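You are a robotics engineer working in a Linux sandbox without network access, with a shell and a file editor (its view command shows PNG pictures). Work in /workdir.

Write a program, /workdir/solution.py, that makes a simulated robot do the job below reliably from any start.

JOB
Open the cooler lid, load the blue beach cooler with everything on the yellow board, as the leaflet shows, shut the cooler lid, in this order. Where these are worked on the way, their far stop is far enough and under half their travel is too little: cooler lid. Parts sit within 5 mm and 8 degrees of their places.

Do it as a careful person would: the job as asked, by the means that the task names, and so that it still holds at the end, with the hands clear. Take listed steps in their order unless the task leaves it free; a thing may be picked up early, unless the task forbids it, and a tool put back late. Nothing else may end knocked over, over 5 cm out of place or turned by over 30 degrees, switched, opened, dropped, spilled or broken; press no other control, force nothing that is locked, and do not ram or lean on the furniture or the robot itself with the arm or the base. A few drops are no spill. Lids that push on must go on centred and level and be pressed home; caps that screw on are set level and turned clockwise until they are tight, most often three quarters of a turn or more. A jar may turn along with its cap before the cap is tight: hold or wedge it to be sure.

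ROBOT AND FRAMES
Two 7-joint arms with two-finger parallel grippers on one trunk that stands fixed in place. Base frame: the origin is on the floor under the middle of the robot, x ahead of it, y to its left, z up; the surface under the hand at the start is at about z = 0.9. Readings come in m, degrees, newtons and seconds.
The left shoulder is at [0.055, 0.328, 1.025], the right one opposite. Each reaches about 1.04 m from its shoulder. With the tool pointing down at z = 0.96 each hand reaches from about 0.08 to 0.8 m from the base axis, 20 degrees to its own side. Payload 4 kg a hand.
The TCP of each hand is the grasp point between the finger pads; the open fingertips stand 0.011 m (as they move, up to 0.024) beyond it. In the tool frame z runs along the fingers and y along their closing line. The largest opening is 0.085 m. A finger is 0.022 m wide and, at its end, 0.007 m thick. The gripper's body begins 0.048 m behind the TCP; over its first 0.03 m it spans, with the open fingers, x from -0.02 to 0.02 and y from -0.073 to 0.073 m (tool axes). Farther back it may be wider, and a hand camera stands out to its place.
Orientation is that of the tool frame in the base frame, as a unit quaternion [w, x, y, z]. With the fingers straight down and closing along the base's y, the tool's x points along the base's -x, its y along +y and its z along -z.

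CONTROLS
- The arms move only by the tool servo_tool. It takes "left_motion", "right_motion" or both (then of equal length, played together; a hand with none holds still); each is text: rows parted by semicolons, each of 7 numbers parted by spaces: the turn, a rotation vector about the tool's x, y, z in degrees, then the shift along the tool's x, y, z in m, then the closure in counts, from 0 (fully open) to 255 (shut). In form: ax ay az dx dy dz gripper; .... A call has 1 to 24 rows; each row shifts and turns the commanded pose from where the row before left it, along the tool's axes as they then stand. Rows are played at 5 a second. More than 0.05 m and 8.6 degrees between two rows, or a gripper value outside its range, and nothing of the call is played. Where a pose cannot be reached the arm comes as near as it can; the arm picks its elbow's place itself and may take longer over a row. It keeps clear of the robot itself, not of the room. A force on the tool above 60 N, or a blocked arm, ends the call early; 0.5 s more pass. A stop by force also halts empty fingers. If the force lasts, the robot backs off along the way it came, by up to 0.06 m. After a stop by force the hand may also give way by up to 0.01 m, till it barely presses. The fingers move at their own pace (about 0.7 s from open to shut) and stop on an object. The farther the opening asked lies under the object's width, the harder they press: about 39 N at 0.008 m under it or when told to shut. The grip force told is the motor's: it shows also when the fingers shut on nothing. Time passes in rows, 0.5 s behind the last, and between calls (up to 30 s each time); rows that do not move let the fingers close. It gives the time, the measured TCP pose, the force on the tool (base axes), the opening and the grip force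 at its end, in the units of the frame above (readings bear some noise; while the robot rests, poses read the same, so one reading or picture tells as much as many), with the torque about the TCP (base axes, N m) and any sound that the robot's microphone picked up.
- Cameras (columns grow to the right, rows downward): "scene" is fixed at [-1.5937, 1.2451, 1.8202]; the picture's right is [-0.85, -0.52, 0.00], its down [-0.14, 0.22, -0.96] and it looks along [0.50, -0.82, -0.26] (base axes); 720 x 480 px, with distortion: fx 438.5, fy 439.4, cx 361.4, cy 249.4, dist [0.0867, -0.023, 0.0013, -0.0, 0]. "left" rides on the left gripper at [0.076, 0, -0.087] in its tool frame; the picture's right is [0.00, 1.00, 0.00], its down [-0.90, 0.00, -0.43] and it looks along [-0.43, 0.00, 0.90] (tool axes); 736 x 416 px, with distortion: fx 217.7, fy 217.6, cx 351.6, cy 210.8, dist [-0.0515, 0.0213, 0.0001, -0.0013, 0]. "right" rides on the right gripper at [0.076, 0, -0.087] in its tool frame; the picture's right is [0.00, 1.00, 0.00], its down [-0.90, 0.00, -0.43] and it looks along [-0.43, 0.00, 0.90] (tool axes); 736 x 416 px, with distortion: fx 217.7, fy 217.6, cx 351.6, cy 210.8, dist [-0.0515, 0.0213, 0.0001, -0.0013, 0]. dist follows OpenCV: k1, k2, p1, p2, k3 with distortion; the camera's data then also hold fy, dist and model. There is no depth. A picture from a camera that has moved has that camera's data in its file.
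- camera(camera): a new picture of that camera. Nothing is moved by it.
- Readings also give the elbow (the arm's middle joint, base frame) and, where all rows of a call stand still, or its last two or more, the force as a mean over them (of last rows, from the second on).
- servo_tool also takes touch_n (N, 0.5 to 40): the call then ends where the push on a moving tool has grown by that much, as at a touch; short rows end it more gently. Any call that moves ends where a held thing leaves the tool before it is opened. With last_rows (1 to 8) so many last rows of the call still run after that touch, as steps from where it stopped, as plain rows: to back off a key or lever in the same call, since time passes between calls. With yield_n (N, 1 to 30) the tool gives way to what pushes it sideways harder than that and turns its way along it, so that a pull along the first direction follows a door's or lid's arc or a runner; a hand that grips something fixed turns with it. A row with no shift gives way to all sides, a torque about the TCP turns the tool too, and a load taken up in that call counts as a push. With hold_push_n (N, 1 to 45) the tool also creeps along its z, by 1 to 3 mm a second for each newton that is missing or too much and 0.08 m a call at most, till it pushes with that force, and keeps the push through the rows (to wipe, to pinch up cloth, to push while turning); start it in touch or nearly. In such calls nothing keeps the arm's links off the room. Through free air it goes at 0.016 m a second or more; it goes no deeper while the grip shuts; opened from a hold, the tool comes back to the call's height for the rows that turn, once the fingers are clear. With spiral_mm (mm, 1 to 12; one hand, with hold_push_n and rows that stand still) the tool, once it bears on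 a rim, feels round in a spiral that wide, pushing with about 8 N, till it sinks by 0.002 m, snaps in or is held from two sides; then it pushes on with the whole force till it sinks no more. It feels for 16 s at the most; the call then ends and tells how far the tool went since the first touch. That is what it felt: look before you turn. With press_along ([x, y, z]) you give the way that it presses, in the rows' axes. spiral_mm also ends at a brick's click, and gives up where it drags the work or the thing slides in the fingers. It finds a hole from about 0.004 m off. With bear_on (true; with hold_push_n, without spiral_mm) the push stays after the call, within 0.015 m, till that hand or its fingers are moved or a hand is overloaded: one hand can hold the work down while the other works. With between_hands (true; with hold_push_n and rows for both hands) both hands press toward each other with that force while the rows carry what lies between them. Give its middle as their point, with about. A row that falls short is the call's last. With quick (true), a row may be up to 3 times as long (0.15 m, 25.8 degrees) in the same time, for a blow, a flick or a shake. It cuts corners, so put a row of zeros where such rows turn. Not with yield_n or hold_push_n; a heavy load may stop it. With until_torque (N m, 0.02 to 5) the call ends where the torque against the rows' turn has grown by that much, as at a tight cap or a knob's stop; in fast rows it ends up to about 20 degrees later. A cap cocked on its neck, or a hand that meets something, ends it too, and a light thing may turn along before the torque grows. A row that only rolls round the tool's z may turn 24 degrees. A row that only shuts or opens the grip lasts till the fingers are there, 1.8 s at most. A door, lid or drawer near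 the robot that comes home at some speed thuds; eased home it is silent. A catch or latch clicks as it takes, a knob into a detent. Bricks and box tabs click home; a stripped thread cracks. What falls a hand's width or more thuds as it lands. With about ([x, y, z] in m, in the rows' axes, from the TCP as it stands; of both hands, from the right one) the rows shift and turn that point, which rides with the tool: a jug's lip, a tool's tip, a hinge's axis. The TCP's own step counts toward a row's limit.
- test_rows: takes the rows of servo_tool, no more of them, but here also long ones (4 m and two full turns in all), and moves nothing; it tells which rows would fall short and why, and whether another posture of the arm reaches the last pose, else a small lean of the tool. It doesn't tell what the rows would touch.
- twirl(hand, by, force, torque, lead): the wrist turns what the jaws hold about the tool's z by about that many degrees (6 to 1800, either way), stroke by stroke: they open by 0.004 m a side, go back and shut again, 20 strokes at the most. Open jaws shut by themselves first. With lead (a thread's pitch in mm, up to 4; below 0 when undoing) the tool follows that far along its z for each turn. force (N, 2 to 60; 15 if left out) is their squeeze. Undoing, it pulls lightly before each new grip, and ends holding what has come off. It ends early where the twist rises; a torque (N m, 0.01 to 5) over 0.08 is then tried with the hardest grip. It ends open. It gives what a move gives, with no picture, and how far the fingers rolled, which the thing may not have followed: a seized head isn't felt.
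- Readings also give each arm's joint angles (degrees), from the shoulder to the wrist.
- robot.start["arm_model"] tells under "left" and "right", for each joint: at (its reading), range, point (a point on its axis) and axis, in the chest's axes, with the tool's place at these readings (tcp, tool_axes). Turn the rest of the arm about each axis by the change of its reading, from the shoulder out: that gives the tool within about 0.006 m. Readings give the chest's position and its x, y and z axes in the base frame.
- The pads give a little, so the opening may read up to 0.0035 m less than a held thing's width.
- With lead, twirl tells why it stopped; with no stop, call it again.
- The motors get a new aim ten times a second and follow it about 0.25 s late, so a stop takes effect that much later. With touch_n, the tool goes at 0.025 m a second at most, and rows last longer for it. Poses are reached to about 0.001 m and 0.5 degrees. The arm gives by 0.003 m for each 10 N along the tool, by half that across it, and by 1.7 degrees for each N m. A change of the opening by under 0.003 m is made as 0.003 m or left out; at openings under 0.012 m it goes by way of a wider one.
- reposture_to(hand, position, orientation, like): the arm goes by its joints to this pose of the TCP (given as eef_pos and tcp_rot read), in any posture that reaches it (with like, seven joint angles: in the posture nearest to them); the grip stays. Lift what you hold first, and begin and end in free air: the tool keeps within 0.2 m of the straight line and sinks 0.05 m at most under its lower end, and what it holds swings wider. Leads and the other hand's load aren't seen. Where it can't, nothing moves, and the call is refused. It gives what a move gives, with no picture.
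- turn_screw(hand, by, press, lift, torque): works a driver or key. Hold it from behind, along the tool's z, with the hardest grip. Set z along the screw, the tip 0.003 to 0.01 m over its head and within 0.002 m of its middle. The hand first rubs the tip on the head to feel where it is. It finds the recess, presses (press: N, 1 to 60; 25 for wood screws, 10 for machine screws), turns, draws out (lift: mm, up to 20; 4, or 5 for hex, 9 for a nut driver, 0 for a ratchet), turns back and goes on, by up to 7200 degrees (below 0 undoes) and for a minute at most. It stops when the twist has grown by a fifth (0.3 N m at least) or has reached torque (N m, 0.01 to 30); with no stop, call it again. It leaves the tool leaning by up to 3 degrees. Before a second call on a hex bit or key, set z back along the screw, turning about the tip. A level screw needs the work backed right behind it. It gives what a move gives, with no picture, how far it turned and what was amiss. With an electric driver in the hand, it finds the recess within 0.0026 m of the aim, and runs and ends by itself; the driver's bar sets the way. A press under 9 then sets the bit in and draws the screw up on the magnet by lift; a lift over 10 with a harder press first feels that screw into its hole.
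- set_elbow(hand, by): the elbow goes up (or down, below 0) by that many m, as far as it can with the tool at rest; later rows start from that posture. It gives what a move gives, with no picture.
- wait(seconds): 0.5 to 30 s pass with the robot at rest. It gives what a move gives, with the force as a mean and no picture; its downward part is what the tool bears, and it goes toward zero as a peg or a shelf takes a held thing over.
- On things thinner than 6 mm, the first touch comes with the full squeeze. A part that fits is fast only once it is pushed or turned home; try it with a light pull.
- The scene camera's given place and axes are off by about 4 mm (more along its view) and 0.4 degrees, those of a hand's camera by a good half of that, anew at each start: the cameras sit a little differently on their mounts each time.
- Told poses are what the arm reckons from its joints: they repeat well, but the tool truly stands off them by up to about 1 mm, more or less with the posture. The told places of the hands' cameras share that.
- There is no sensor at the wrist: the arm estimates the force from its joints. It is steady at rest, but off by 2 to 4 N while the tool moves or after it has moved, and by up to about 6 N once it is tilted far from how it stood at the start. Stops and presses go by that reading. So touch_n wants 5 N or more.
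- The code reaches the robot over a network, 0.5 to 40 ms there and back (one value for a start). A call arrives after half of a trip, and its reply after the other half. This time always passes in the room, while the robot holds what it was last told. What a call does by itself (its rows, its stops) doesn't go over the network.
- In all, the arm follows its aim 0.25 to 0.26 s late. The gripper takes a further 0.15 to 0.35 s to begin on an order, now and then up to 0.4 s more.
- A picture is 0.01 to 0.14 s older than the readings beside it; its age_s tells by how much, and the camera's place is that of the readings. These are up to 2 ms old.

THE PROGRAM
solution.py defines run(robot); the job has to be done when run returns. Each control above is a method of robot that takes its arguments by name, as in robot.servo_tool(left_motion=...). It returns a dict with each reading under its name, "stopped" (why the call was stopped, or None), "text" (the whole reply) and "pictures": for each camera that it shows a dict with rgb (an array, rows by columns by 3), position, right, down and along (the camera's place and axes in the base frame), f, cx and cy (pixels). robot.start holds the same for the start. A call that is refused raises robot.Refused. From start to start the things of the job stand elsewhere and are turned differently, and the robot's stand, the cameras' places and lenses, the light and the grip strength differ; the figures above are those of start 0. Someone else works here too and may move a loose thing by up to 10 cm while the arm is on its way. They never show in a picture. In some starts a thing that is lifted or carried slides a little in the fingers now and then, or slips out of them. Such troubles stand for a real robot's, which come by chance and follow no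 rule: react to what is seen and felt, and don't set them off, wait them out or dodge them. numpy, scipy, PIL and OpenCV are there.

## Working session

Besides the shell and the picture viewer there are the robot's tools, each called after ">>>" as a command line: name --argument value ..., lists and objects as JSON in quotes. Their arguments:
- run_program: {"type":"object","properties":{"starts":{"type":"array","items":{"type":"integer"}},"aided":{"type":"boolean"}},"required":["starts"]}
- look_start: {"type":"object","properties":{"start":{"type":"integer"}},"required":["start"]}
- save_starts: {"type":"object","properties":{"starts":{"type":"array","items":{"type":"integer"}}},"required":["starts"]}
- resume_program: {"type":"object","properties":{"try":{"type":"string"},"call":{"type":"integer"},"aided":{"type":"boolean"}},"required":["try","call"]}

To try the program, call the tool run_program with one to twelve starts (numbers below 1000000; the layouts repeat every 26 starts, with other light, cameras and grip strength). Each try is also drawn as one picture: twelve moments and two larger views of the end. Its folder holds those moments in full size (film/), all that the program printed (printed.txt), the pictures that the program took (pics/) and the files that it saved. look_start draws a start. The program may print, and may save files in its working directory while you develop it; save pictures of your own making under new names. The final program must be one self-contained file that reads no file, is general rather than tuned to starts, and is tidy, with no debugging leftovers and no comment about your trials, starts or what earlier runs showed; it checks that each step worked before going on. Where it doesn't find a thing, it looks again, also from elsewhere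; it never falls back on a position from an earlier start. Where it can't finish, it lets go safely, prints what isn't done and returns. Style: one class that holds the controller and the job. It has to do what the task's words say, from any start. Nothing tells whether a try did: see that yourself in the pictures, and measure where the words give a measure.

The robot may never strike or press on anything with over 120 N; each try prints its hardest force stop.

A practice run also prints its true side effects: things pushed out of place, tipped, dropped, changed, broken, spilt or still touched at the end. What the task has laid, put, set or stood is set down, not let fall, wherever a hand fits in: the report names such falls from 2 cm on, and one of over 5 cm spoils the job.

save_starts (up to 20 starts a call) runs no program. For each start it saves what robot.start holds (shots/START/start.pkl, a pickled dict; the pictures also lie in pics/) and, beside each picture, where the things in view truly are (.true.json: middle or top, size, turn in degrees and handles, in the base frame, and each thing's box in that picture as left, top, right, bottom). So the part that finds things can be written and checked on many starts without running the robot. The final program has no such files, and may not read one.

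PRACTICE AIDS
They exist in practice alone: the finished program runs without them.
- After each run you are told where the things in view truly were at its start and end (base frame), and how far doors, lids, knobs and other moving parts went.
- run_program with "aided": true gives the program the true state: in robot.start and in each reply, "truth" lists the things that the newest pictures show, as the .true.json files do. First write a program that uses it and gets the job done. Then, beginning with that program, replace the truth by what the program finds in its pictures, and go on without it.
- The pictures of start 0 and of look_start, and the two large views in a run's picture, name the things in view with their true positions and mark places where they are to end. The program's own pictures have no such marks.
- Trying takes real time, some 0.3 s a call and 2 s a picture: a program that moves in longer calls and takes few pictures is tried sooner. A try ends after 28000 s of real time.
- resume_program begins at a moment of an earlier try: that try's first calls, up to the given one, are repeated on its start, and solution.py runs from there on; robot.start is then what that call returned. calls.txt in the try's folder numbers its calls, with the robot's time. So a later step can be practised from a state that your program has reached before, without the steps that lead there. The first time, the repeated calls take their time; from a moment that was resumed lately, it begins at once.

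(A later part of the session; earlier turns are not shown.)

```bash
cd /workdir && sed -n 1000,1513p solution.py
```

```text
    def locate(self, name):
        """Where a part stands: by the last overview or else by new ones, in its holder or anywhere on the board."""
        part = PARTS[name]
        for aside in (0.0, -0.15, 0.15):
            if aside or self.overview is None:
                self.survey(aside)
            if self.board is None:
                continue
            top = self.board @ shift(z=BOARD)
            patches = [(top @ shift(y=y), 0.02, 0.006, [np.eye(4)], 0.001) for y in part.holders]
            patches += [(top @ shift(y=aside), 0.1, 0.3 if part.holders else 0.14, turns("z", range(-90, 90, 4)), 0.003, 6)]
            for patch in patches:
                pose = find_standing(self.overview, part, self.board, *patch)
                if pose is not None:
                    return pose
        raise Trouble(f"the {name} was not found")

    def see_standing(self, name, near, least=0.57):
        upright, attitudes = shift(*near[:3, 3]) @ turn("z", heading(near)), turns("z", (-2, 0, 2))
        if PARTS[name].holders and near[2, 2] < 0.996:
            attitudes = [inv(upright) @ near @ lean for lean in turns("x", (-4, 0, 4))]
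        pose = find_standing(self.look(), PARTS[name], self.board, upright, 0.012, 0.008, attitudes, 0.001, least=least)
        if pose is None:
            raise Trouble(f"the {name} is no longer where it was")
        return pose

    def pick(self, name, pose, hand, opening):
        """Lifts a standing part; gives its pose in the tool's frame and the way on to above the cooler's rim."""
        part, azimuth = PARTS[name], np.degrees(np.arctan2(pose[1, 3] - 0.33 * SIDE[hand], 0.6))
        if name == "insert" and abs(wrap(heading(pose) - azimuth)) > 90:
            pose = pose @ turn("z", 180)
        self.approach(hand, self.viewpoint(place(pose, [0, 0, 0.06]), 0.27, turn("x", 0.4 * azimuth) @ tool(0, 20)))
        pose = self.see_standing(name, pose, 0.47)
        self.swing(pose @ shift(z=0.06) @ part.hold)
        pose = self.see_standing(name, pose)
        self.width = opening
        self.move(pose @ shift(z=0.035) @ part.hold)
        lift = [shift(*0.045 * pose[:3, 2])]
        if name == "insert":
            far = place(pose, np.c_[rounded(0.0835, 0.1232, 0.0135), np.zeros(20)])[:, 0].max()
            clear_of_handle = min(0, self.cooler[0, 3] - 0.157 - far)
            lift = [shift(z=0.012), shift(clear_of_handle, 0, 0.012), shift(clear_of_handle, 0, 0.057)]
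        self.likely[name] = place(inv(self.board), pose[:3, 3])[1]
        self.occupied = {y for y in self.occupied if abs(y - self.likely[name]) > 0.02}
        held = inv(self.take(pose @ part.hold, part.width, *lift)) @ pose
        here = self.tcp()
        aside = here[1, 3] - self.cooler[1, 3]
        return held, [shift(z=0.075) @ here, shift(0, np.clip(aside, -0.25, 0.25) - aside, 0.13) @ here]

    def seat(self, name):
        return self.cooler @ (shift(z=FLOOR) if name == "insert" else self.nest) @ PARTS[name].seat

    def contents(self):
        inside = [(PARTS[name].shape, self.cooler @ self.nest @ PARTS[name].seat) for name in self.loaded]
        return [(OPEN_COOLER, self.cooler), *inside]

    def posed(self, pose, held):
        """The tool's pose that brings the held part to this pose, leaned if that is out of reach."""
        return self.eased(pose @ inv(held), pose)

    def aim(self, name, held, dangling=False):
        """Measures anew how the part sits in the fingers."""
        view = self.look()
        pose, support = find_held(view, PARTS[name], view.tool @ held, dangling)
        if support < (0.65 if name == "insert" else 0.58 if "pack" in name else 0.5):
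            raise Trouble(f"the {name} does not sit in the fingers as it was taken")
        seen = inv(view.tool) @ pose
        if PARTS[name].head and abs(place(inv(held) @ seen, [0, 0, -0.044])[0]) < 0.004:
            return blend(held, seen, 0.5)
        return seen

    def lower(self, seat, held, over, inside, home):
        """Feels a part into its opening, a little aside if it strikes the edge, and on down. Heights are over the seat."""
        for x, y in ((0, 0), (0, 2.5), (0, -2.5), (2.5, 0), (-2.5, 0), (0, 5), (0, -5), (5, 0), (-5, 0)):
            aimed = shift(x / 1000, y / 1000) @ seat
            self.move(self.posed(aimed @ shift(z=over), held), step=0.02)
            if (self.feel(self.posed(aimed @ shift(z=inside), held), step=0.003) < 0.004
                    and self.feel(aimed @ shift(z=home) @ inv(held), force=7) < 0.016):
                return
            self.move(self.posed(aimed @ shift(z=over), held), step=0.02)
        raise Trouble("the part does not go into its place")

    def load_insert(self, name):
        held, way = self.pick(name, self.locate(name), "right", 0.04)
        rim = RIM - FLOOR
        self.move(*way, self.seat(name) @ shift(z=rim + 0.025) @ inv(held), step=0.03)
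        held = self.aim(name, held)
        self.lower(self.seat(name), held, rim + 0.008, rim - 0.025, -0.002)
        self.release(0.04)
        self.move(shift(z=0.06) @ self.tcp(), step=0.03)

    def load_stone(self, name):
        held, way = self.pick(name, self.locate_upright(name), "right", 0.055)
        inward = -np.sign(PARTS[name].seat[1, 3])
        self.move(*way, self.posed(self.seat(name) @ shift(0, 0.02 * inward, 0.16), held), step=0.03)
        held = self.aim(name, held)
        way = [self.seat(name) @ shift(0, y * inward, z) for y, z in ((0.015, 0.13), (0.008, 0.1), (0.004, 0.07))]
        self.move(*(self.posed(pose, held) for pose in way), step=0.02)
        self.lower(self.seat(name), held, 0.047, 0.02, -0.0015)
        self.release(0.05)
        here = self.tcp()
        self.move(self.eased(shift(0, 0.008 * inward, 0.04) @ here), self.eased(shift(-0.06, 0.058 * inward, 0.1) @ here), step=0.02)

    def pack_hand(self, name, pose):
        """The hand that stretches least to take the pack and to seat it."""
        ends = pose @ shift(z=0.12) @ PARTS[name].hold, shift(z=0.04) @ self.seat(name) @ PARTS[name].hold
        return min(SIDE, key=lambda hand: max(self.stretch(end, hand) for end in ends) + 0.03 * (hand != self.hand))

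    def load_pack(self, name):
        pose = self.locate_upright(name)
        held, way = self.pick(name, pose, self.pack_hand(name, pose), 0.055)
        outward = np.sign(PARTS[name].seat[1, 3])
        lean = shift(0, 0.001 * outward)
        if abs(PARTS[name].seat[1, 3]) > 0.05:
            lean = lean @ shift(z=0.0014) @ turn("x", 6 * outward)
        self.move(*way, self.posed(shift(z=0.16) @ self.seat(name) @ lean, held), step=0.03)
        held = self.aim(name, held)
        seat = self.seat(name) @ lean
        self.move(*(self.posed(shift(z=z) @ seat, held) for z in (0.12, 0.08)), step=0.02)
        self.lower(seat, held, 0.047, 0.02, -0.0015)
        self.release(0.03)
        self.move(self.eased(shift(*0.035 * seat[:3, 2]) @ self.tcp()), step=0.01)
        self.move(self.eased(shift(-0.03, 0, 0.04) @ self.tcp()))

    def is_loaded(self, name):
        """Looks into the cooler: does the part sit in its place?"""
        view, part = self.look_inside(), PARTS[name]
        others = self.contents()[:1] + self.contents()[2:]
        if name != "insert":
            others.append((part.shape, self.seat(name)))
        guess = at_height(self.cooler @ self.nest, self.cooler[2, 3] + FLOOR)
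        pose, support = seek(view, PARTS["insert"].shape, guess, 0.003, 0.003, [np.eye(4)], 0.001, (1.5, 1.5, 0.4, 0, 0, 0.7), others)[0]
        if support > 0.55:
            self.nest = inv(self.cooler) @ pose
        if name == "insert":
            return support > 0.6
        leans = (0,) if part.head else (-6, -3, 0, 3, 6)
        poses = [self.seat(name) @ turn("x", lean) for lean in leans]
        guess = search([view], part.shape, poses, lattice(0.003, 0.003, 0, 0.001), self.contents(), pitch=3)[0][1]
        pose, support = fit([view], part.shape, guess, (1, 1, 1, 2, 1, 1), self.contents())
        return support > (0.59 if "stone" in name else 0.5) and shade(view, part, pose) > 0.7

    # ---- The pins: each is pinched by its stem, laid out in the board's middle and taken there by its head.

    def lying(self, name, x, y, stem):
        height = 0.0165 if name == "thermometer" else 0.0065
        return self.board @ shift(x, y, BOARD + height) @ turn("z", stem + 180) @ turn("y", 90)

    def nearer_hand(self, point):
        return "left" if point[1] > self.board[1, 3] + 0.15 else "right"

    def locate_pin(self, name, xs=(-0.15, 0.22), ys=(-0.49, 0.58), others=()):
        """Looks over a patch of the board and the counter round it, first where the pin is likeliest."""
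        lookouts = [(y, lean) for y in (-0.32, 0.0, 0.32) if ys[0] < y < ys[1] for lean in (0, -22 if y else 22)]
        lookouts.sort(key=lambda item: (abs(item[0] - self.likely[name]), bool(item[1]) != self.failures % 2))
        best, merit, others = None, 0.0, [(COOLER_BULK, self.cooler), *others]
        for y, lean in lookouts:
            target = place(self.board, [0, y, BOARD])
            self.approach(self.nearer_hand(target), self.viewpoint(target, 0.37, turn("x", lean) @ tool(0, 15), up=16))
            for found, support, pose in find_pins(self.look(), name, self.board, others, xs, np.clip([y - 0.26, y + 0.26], *ys)):
                doubt = 0.1 * self.tries_at(pose, 360) + max(0, abs(place(inv(self.board), pose[:3, 3])[1] - self.likely[name]) - 0.2)
                if found > 1.45 and support > 0.42 and found - doubt > merit:
                    best, merit = pose, found - doubt
            if merit > 1.9:
                break
        return best

    def tries_at(self, pose, within):
        """How often this step has been tried at this place, with an attitude within so many degrees."""
        return sum(distance < 0.025 and angle < within for distance, angle in (gap(pose, tried) for tried in self.tried))

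    def see_pin(self, name, near, earlier=None):
        """The pin's pose by a new picture, alone or together with an earlier one."""
        view, walls = self.look(), [(TRAY, self.board)]
        if earlier is None:
            x, y, _ = place(inv(self.board), near[:3, 3])
            found = find_pins(view, name, self.board, [], (x - 0.06, x + 0.06), (y - 0.06, y + 0.06), [near])
            _, support, pose = max(found, key=lambda item: item[0] + item[1])
        else:
            pose, support = fit_pin([earlier, view], name, self.board, near, walls)
            support = min(support, fit([view], PARTS[name].shape, pose, (1, 1, 1, 1, 1, 1), walls)[1])
        if support < 0.43:
            raise Trouble(f"the {name} is no longer where it was")
        return pose, view

    def clearance(self, pose, opening):
        """Least distances of the gripper from the surfaces below and from what stands on them."""
        tip, half = fingertip(opening), opening / 2
        outline = [(0.011, half, tip - 0.04), (0.011, half, tip - 0.02), (0.011, half, tip), (0.011, 0, tip), (0.011, half + 0.007, tip),
                   (0.011, half + 0.013, tip - 0.006), (0.014, half + 0.014, tip - 0.04), (0.014, half + 0.031, tip - 0.047),
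                   (0.018, 0.066, -0.075), (0.038, 0.03, -0.105), (0.045, 0.045, -0.25)]
        line = np.concatenate([np.linspace(a, b, 5) for a, b in zip(outline, outline[1:])])
        points = [line * [sx, sy, 1] for sx in np.linspace(-1, 1, 7) for sy in (-1, 1)]
        bulges = (0.088, -0.087), (0.1, -0.11), (-0.056, -0.082), (-0.056, -0.087), (-0.056, -0.092), (-0.056, -0.097)
        points.append([[x, y, z] for x, z in bulges for y in (-0.02, 0, 0.02)])
        points = place(pose, np.concatenate(points))
        x, y, z = place(inv(self.board), points).T
        floor = np.minimum(z - COUNTER, np.max([abs(x) - 0.107, abs(y) - 0.462, z - BOARD], 0))
        walls = np.max([abs(x) - 0.05, abs(abs(y)[:, None] - WALLS).min(1) - 0.0023, z - BOARD - 0.032], 0)
        things = [np.minimum(walls, 3 * walls),  # thin as they are, they stop a finger like anything else
                  np.maximum(np.hypot(x, abs(y) - 0.41) - 0.009, z - BOARD - 0.032),
                  np.maximum(y + 0.472, 0.87 * (0.55 * (z - BOARD) - 0.12 - x))]
        things += [np.maximum(abs(y - holder) - 0.013, np.hypot(x, z - BOARD - 0.0485) - (0.07 if abs(holder) < 0.2 else 0.0575))
                   for holder in self.occupied]
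        x, y, z = place(inv(self.cooler), points).T
        things += [np.max([abs(x) - 0.106, abs(y) - 0.146, z - RIM], 0),
                   np.max([abs(x + 0.07) - 0.075, abs(y) - 0.16, abs(z - 1.0) - 0.03], 0)]
        return floor.min(), np.min(things)

    def strain(self, grasp, opening, hand=None):
        """How much a grasp cramps the gripper and the arm."""
        (floor, things), stretch = self.clearance(grasp, opening), self.stretch(grasp, hand)
        excesses = (0.0012 - floor, 0.008 - things, 0.001 - things, abs(self.roll(grasp, hand)) - 140, grasp[2, 2] + 0.65,
                    0.36 - stretch, stretch - 0.7)
        return np.maximum(excesses, 0) @ (400, 100, 800, 0.025, 3, 10, 30)

    def pinches(self, name, pose, rest, like):
        """Ways to pinch a pin and lay it down at rest, best first: the tool's poses there and here, and the width held."""
        part, upward = PARTS[name], np.degrees(np.arctan2(-pose[2, 1], -pose[2, 0]))
        rolls = range(0, 360, 15) if abs(pose[2, 2]) > 0.8 else upward + np.arange(-36, 37, 12)
        if name == "marker":
            rolls = [roll for roll in rolls if abs(wrap(roll, 180)) < 60]
        places = [(-along, STEM) for along in (0.02, 0.016, 0.028, 0.036)] + [(part.head / 2, part.width)]
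        options = []
        for pitch, spin in product((90, 75, 105, 62, 118, 135), (0, 180)):
            holds = []
            for (along, width), depth in product(places, (0.008, 0.006, 0.004, 0.0025)):
                hold = shift(z=along) @ tool(0, pitch, spin) @ shift(z=depth - fingertip(width))
                on_head = max(0, 0.015 + 0.014 * max(0, -hold[2, 2]) + along * abs(hold[0, 2])) if along < 0 else 0.001
                cost = self.strain(rest @ hold, width + 0.01) + 400 * on_head - 30 * depth + abs(pitch - 90) / 300 + 8 * abs(along + 0.02)
                holds.append((cost, hold, width))
            for roll in rolls:
                rolled, aslant = pose @ turn("z", roll), abs(wrap(roll, 180)) * (name == "marker")
                cost, hold, width = min(((cost + self.strain(rolled @ hold, width + 0.01) + aslant * (width + 0.004), hold, width)
                                         for cost, hold, width in holds), key=lambda item: item[0])
                grasp = rolled @ hold
                cost += (1 + grasp[2, 2]) / 3 + 0.3 * (self.tries_at(grasp, 20) + self.tries_at(grasp @ turn("z", 180), 12))
                if cost < min(3 + self.failures / 2, 5):
                    change = 0 if like is None else min(gap(like, grasp)[1] / 100, 0.4)
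                    options.append((cost + change, grasp, rest @ hold, width))
< truncated 37 characters > in sorted(options, key=lambda option: option[0])]

    def is_clear(self, way, margin):
        poses = [blend(a, b, share) for a, b in zip(way, way[1:]) for share in np.arange(1, 7) / 6]
        return all(self.clearance(pose, self.width)[1] > margin for pose in poses)

    def plan_pinch(self, name, pose, rest, like=None):
        """The best pinch that the arm can carry through: the way to before it, the grasp, its width and the way on to the rest."""
        here = self.tcp()
        for grasp, down, width in self.pinches(name, pose, rest, like)[:40]:
            way_in, high, self.width = [], at_height(here, max(here[2, 3], BOARD + 0.16)), width + 0.01
            if like is None or gap(like, grasp)[0] > 0.03 or gap(like, grasp)[1] > 26:
                way_in = [high, *self.way_round(high, grasp @ shift(z=-0.16)), grasp @ shift(z=-0.085)]
            if not self.is_clear([grasp @ shift(z=-0.05), grasp], min(0, self.clearance(grasp, self.width)[1]) - 0.0015):
                continue
            for height in BOARD + np.array([0.09 if self.loaded else 0.17, 0.21]):
                start = at_height(grasp @ shift(z=-0.08), height)
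                way_on = [start, *self.way_round(start, at_height(down, height)), shift(z=0.03) @ down, down]
                if (self.is_clear([*way_in, grasp @ shift(z=-0.05)], 0) and self.is_clear(way_on[:-2], 0.004)
                        and self.reaches([*way_in, grasp @ shift(z=-0.05), grasp, *way_on, shift(z=0.12) @ down])):
                    return way_in, grasp, width, way_on
        return None

    def rake(self, name, pose, below):
        """If a pin's head lies at the empty holders and below that height, pushes it out along its lane with shut fingers."""
        x, y, z = place(inv(self.board) @ pose, [0, 0, PARTS[name].head / 2])
        lane = min(LANES, key=lambda lane: abs(lane - y))
        if self.loaded and -0.07 < x < 0.09 and abs(lane - y) < 0.022 and z < below:
            start, end = (self.board @ shift(along, lane, BOARD + 0.003 + fingertip(0)) @ tool(90) for along in (x - 0.07, max(x, 0.051)))
            self.width = 0.0
            self.travel(shift(z=0.045) @ start)
            if self.feel(start) < 0.005:
                self.feel(end)
            raise Trouble(f"the {name} was caught at the holders and had to be pushed out")

    def study_pin(self, name, pose):
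        """Looks at a pin from near by with the hand that is to take it, after a failure twice; gives its pose and the picture."""
        hand, view = self.nearer_hand(pose[:3, 3]), None
        if self.failures % 2 and abs(pose[1, 3]) < 0.2:
            hand = "left" if hand == "right" else "right"
        aslant = 20 if hand == "right" and pose[1, 3] > self.board[1, 3] - 0.15 else -20
        self.tried.append(pose)
        for lean in (0, aslant) if self.failures else (aslant,):
            self.approach(hand, self.viewpoint([*pose[:2, 3], BOARD + 0.02], 0.28, turn("x", lean) @ tool(0, 15)))
            pose, view = self.see_pin(name, pose, view)
            if self.failures in (4, 8):
                self.rake(name, pose, RIM)
        return pose, view

    def lay_out(self, name, pose, view, rest):
        """Pinches a pin, by its stem if there is room, and lays it down again as given."""
        self.overview = grasp = None
        try:
            for _ in range(4):
                plan = self.plan_pinch(name, pose, rest, grasp)
                if plan is None or (self.failures < 8 and self.clearance(plan[1], self.width)[1] < 0.001):
                    self.rake(name, pose, BOARD + 0.03)
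                if plan is None:
                    raise Trouble(f"the {name} lay where the {self.hand} hand could not get at it")
                way_in, grasp, width, way_on = plan
                if not way_in:
                    break
                self.move(*way_in)
                pose, _ = self.see_pin(name, pose, view)
        finally:
            self.tried += [] if grasp is None else [grasp]
        self.move(grasp @ shift(z=-0.05), grasp @ shift(z=-0.03))
        roofed = self.clearance(shift(z=0.04) @ grasp, width)[1] < 0.004
        self.take(grasp, width, shift(*(-0.04 * grasp[:3, 2])) if roofed else shift(z=0.04))
        self.move(*way_on[:-1])
        self.feel(way_on[-1], step=0.003)
        self.release(width + 0.024)
        self.move(shift(z=0.04) @ way_on[-1], step=0.02)
        self.move(shift(z=0.12) @ way_on[-1])

    def may_roll_off(self, pose):
        on_board = inv(self.board) @ pose
        x, _, z = place(on_board, [0, 0, 0.007])
        return z > BOARD + 0.011 and x + 0.105 < 0.018 * abs(on_board[1, 2])

    def secure_thermometer(self):
        """Lays the thermometer safely if it could roll off the board's front edge."""
        name, insert = "thermometer", self.locate("insert")
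        rough = self.locate_pin(name, (-0.13, -0.07), (-0.49, -0.14), [(INSERT_BULK, insert)])
        if rough is not None:
            pose, view = self.study_pin(name, rough)
            if self.may_roll_off(rough) or self.may_roll_off(pose):
                self.lay_out(name, pose, view, self.lying(name, -0.06, -0.295, 180))

    def load_pin(self, name):
        part, rest = PARTS[name], self.lying(name, 0, 0.085, 98)

        def at_rest(pose):
            return gap(pose, rest)[0] < 0.03 and pose[:3, 2] @ rest[:3, 2] > 0.94 and pose[:3, 0] @ rest[:3, 0] > 0.9

        pose = self.locate_pin(name)
        if pose is None:
            raise Trouble(f"the {name} was not found")
        if not at_rest(pose):
            self.lay_out(name, *self.study_pin(name, pose), rest)
            self.likely[name] = 0.0
        self.approach("right", self.viewpoint(rest[:3, 3], 0.25, tool(90, 35)))
        pose, view = self.see_pin(name, rest)
        if not at_rest(pose):
            raise Trouble(f"the {name} did not stay where it was laid")
        grasp = pose @ part.hold @ shift(z=-0.02)
        self.move(shift(z=0.08) @ grasp, shift(z=0.025) @ grasp)
        pose, _ = self.see_pin(name, pose, view)
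        self.width = part.width + 0.016
        self.move(shift(z=0.02) @ pose @ part.hold)
        held = inv(self.take(pose @ part.hold, part.width, shift(z=0.03))) @ pose
        held[1, 3] = 0
        beside = self.cooler @ shift(-0.17, 0, RIM + 0.1) @ tool(0, 24, 180)
        before_wall = self.seat("thermometer") @ shift(z=0.122) @ inv(held)
        self.move(shift(z=0.19) @ self.tcp(), beside, before_wall)
        held = self.aim(name, held)
        self.move(self.posed(self.seat(name) @ shift(z=0.1), held))
        self.lower(self.seat(name), held, 0.048, 0.028, 0.01)
        self.release(part.width + 0.005)
        here = self.tcp()
        self.move(shift(z=0.04) @ here, step=0.01)
        self.move(shift(-0.03, 0, 0.1) @ here, self.cooler @ shift(-0.15, 0, RIM + 0.13) @ tool(90, 0))

    def see_dial(self):
        """Where the seated thermometer stands, and by how many degrees its dial has yet to turn."""
        seat, self.width = self.seat("thermometer"), 0.038
        self.move(*self.route(shift(z=0.035) @ seat @ DIAL_HOLD, RIM + 0.01))
        pose, needle, support = find_dial(self.look(), seat)
        if support < 0.5:
            raise Trouble("the dial was not found")
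        return shift(*(pose[:2, 3] - seat[:2, 3])) @ seat, wrap(NEEDLE - needle)

    def turn_dial(self):
        """Turns the thermometer in its tube, in strokes for which it is raised clear of the packs."""
        for _ in range(7):
            pose, angle = self.see_dial()
            if abs(angle) < 3:
                break
            stroke = np.clip(angle, -45, 45)
            raised = shift(z=min(0.013, 0.003 + abs(stroke) / 2000)) @ pose
            self.move(shift(z=0.012) @ pose @ DIAL_HOLD, step=0.02)
            self.feel(pose @ DIAL_HOLD)
            self.grip(0.0)
            self.play([raised @ DIAL_HOLD, self.eased(raised @ turn("z", stroke) @ DIAL_HOLD)], step=0.02)
            self.grip(0.038)
            self.move(self.eased(shift(z=0.018) @ self.tcp()), step=0.02)

    # ---- Stones and packs that have fallen over

    def locate_fallen(self, name, ys):
        """Looks from two sides at these places along the board for a part in any attitude."""
        for y in ys:
            target, views = place(self.board, [0, y, BOARD + 0.04]), []
            for lean in (-20, 20):
                self.approach(self.nearer_hand(target), self.viewpoint(target, 0.31, turn("x", lean) @ tool(0, 15), up=16))
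                views.append(self.look())
            pose, support = find_fallen(views, name, self.board, y)
            if support > 0.55:
                return pose
        return None

    def locate_upright(self, name):
        """Where a stone or pack stands. After a failure it may lean or lie, and is then stood up first."""
        pose = self.locate_fallen(name, (self.likely[name], 0.0, -0.3, 0.3)) if self.failures else None
        if pose is not None and (pose[2, 2] < UPRIGHT or not self.failures % 2):
            self.stand_up(name, pose)
            pose = self.locate_fallen(name, [self.likely[name]]) if "stone" in name else None
            if pose is not None and pose[2, 2] < UPRIGHT:
                raise Trouble(f"the {name} did not stay upright")
        return self.locate(name) if pose is None else pose

    def rescues(self, name, pose, hand):
        """Ways to take a fallen part and stand it up, best first: cost, opening, grasp, place, and its pose in the tool's frame."""
        part, options = PARTS[name], []
        faces = [twin for twin in (pose, pose @ turn("z", 180)) if twin[2, 1] > -0.25]
        if "pack" in name:
            holds, spots = rim_holds(), product((-0.04, 0.06), range(0, 360, 30))
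        else:
            holds, spots = handle_holds(), product([y for y in part.holders if y not in self.occupied][:1], (0, 180))
        rests = [self.board @ shift(0, y, BOARD) @ turn("z", yaw) for y, yaw in spots]
        for (cost, opening, before, after), face, spin in product(holds, faces, turns("z", (0, 180))):
            grasp = face @ before @ spin
            cost += self.strain(grasp, opening, hand) + 0.7 * self.tries_at(grasp, 25) + (1 + grasp[2, 2]) / 3
            if cost < 8:
                downs = sorted(((self.strain(rest @ after @ spin, part.width, hand) + gap(grasp, rest @ after @ spin)[1] / 500, rest)
                                for rest in rests), key=lambda item: item[0])
                options += [(cost + more, opening, grasp, rest, inv(after @ spin)) for more, rest in downs[:2]]
        return sorted(options, key=lambda option: option[0])

    def plan_rescue(self, name, pose):
        """The best rescue that an arm can carry through; that arm is brought near."""
        height = SAFE + 0.02
        options = {hand: self.rescues(name, pose, hand)[:60] for hand in SIDE}
        for hand in sorted(filter(options.get, SIDE), key=lambda hand: options[hand][0][0]):
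            self.approach(hand, shift(0.37, np.clip(pose[1, 3] * SIDE[hand], 0, 0.35) * SIDE[hand], height + 0.02) @ tool(0, 20))
            for _, self.width, grasp, rest, held in options[hand]:
                before = grasp @ shift(z=-0.07)
                way_in = [*self.way_round(self.tcp(), at_height(before, height)), before]
                way_on = [at_height(grasp, height), *self.way_round(at_height(grasp, height), at_height(rest @ inv(held), height))]
                if self.is_clear([*way_in, grasp @ shift(z=-0.02)], 0) and self.reaches([*way_in, grasp, *way_on, rest @ inv(held)]):
                    return way_in, grasp, way_on, rest, held
        raise Trouble(f"the {name} lies where no hand can get at it")

    def stand_up(self, name, pose):
        """Stands a fallen stone in a holder, a fallen pack in the board's middle."""
        part, self.overview = PARTS[name], None
        way_in, grasp, way_on, rest, held = self.plan_rescue(name, pose)
        self.tried += [grasp, grasp @ turn("z", 180)]
        self.move(*way_in, grasp @ shift(z=-0.045))
        if self.feel(grasp) > 0.017:
            raise Trouble("the fingers met something on their way")
        opening = self.width
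        self.grip(0.0)
        for _ in range(3):  # the lift stops when a part that was caught askew comes in line
            if self.play(way_on[:1], step=0.01):
                break
        self.way_back = opening, [way_on[0]], grasp
        if abs(self.reading("gripper_width") - part.width) > 0.004:
            raise Trouble("the fingers did not close on the part")
        self.move(*way_on, step=0.03)
        if "pack" in name:
            self.move(shift(z=0.03) @ rest @ inv(held), step=0.02)
            self.feel(shift(z=-0.025) @ rest @ inv(held))
        else:
            self.lower(rest, self.aim(name, held, dangling=True), 0.045, 0.02, -0.0015)
        self.likely[name] = place(inv(self.board), rest[:3, 3])[1]
        self.release(part.width + 0.006)
        self.move(self.tcp() @ shift(z=-0.06), step=0.01)

    # ---- The job

    def insist(self, step, action, check, tries):
        """Repeats a step until it is seen to have worked."""
        self.tried = []
        for failures in range(tries):
            self.failures = failures
            try:
                if not (failures and check()):
                    action()
                    if not check():
                        print(f"{step}: not seen to have worked")
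                        continue
                self.done.append(step)
                return True
            except (Trouble, self.robot.Refused) as trouble:
                print(f"{step}: {trouble}")
                with suppress(Trouble, self.robot.Refused):
                    self.back_off()
        return False

    def work(self):
        """Does the steps in their order, as far as they can be done."""
        if not self.insist("open the lid", self.open_lid, self.is_open, 4):
            return
        self.insist("secure the thermometer", self.secure_thermometer, lambda: True, 1)
        for name, part in PARTS.items():
            load = self.load_pin if part.head else getattr(self, "load_" + name.split()[-1])
            if not self.insist(name, lambda: load(name), lambda: self.is_loaded(name), 12 if part.head else 8):
                return
            self.loaded.append(name)
            if name == "thermometer":
                self.insist("turn the dial upright", self.turn_dial, lambda: abs(self.see_dial()[1]) < 5, 3)
        self.insist("shut the lid", self.shut_lid, lambda: self.latched and self.lid_angle() < 5, 4)

    def run(self):
        self.work()
        with suppress(Trouble, self.robot.Refused):
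            self.park()
        undone = [step for step in ("open the lid", *PARTS, "turn the dial upright", "shut the lid") if step not in self.done]
        print("Not done: " + ", ".join(undone) if undone else "The cooler is loaded and shut.")


def run(robot):
    CoolerJob(robot).run()
```

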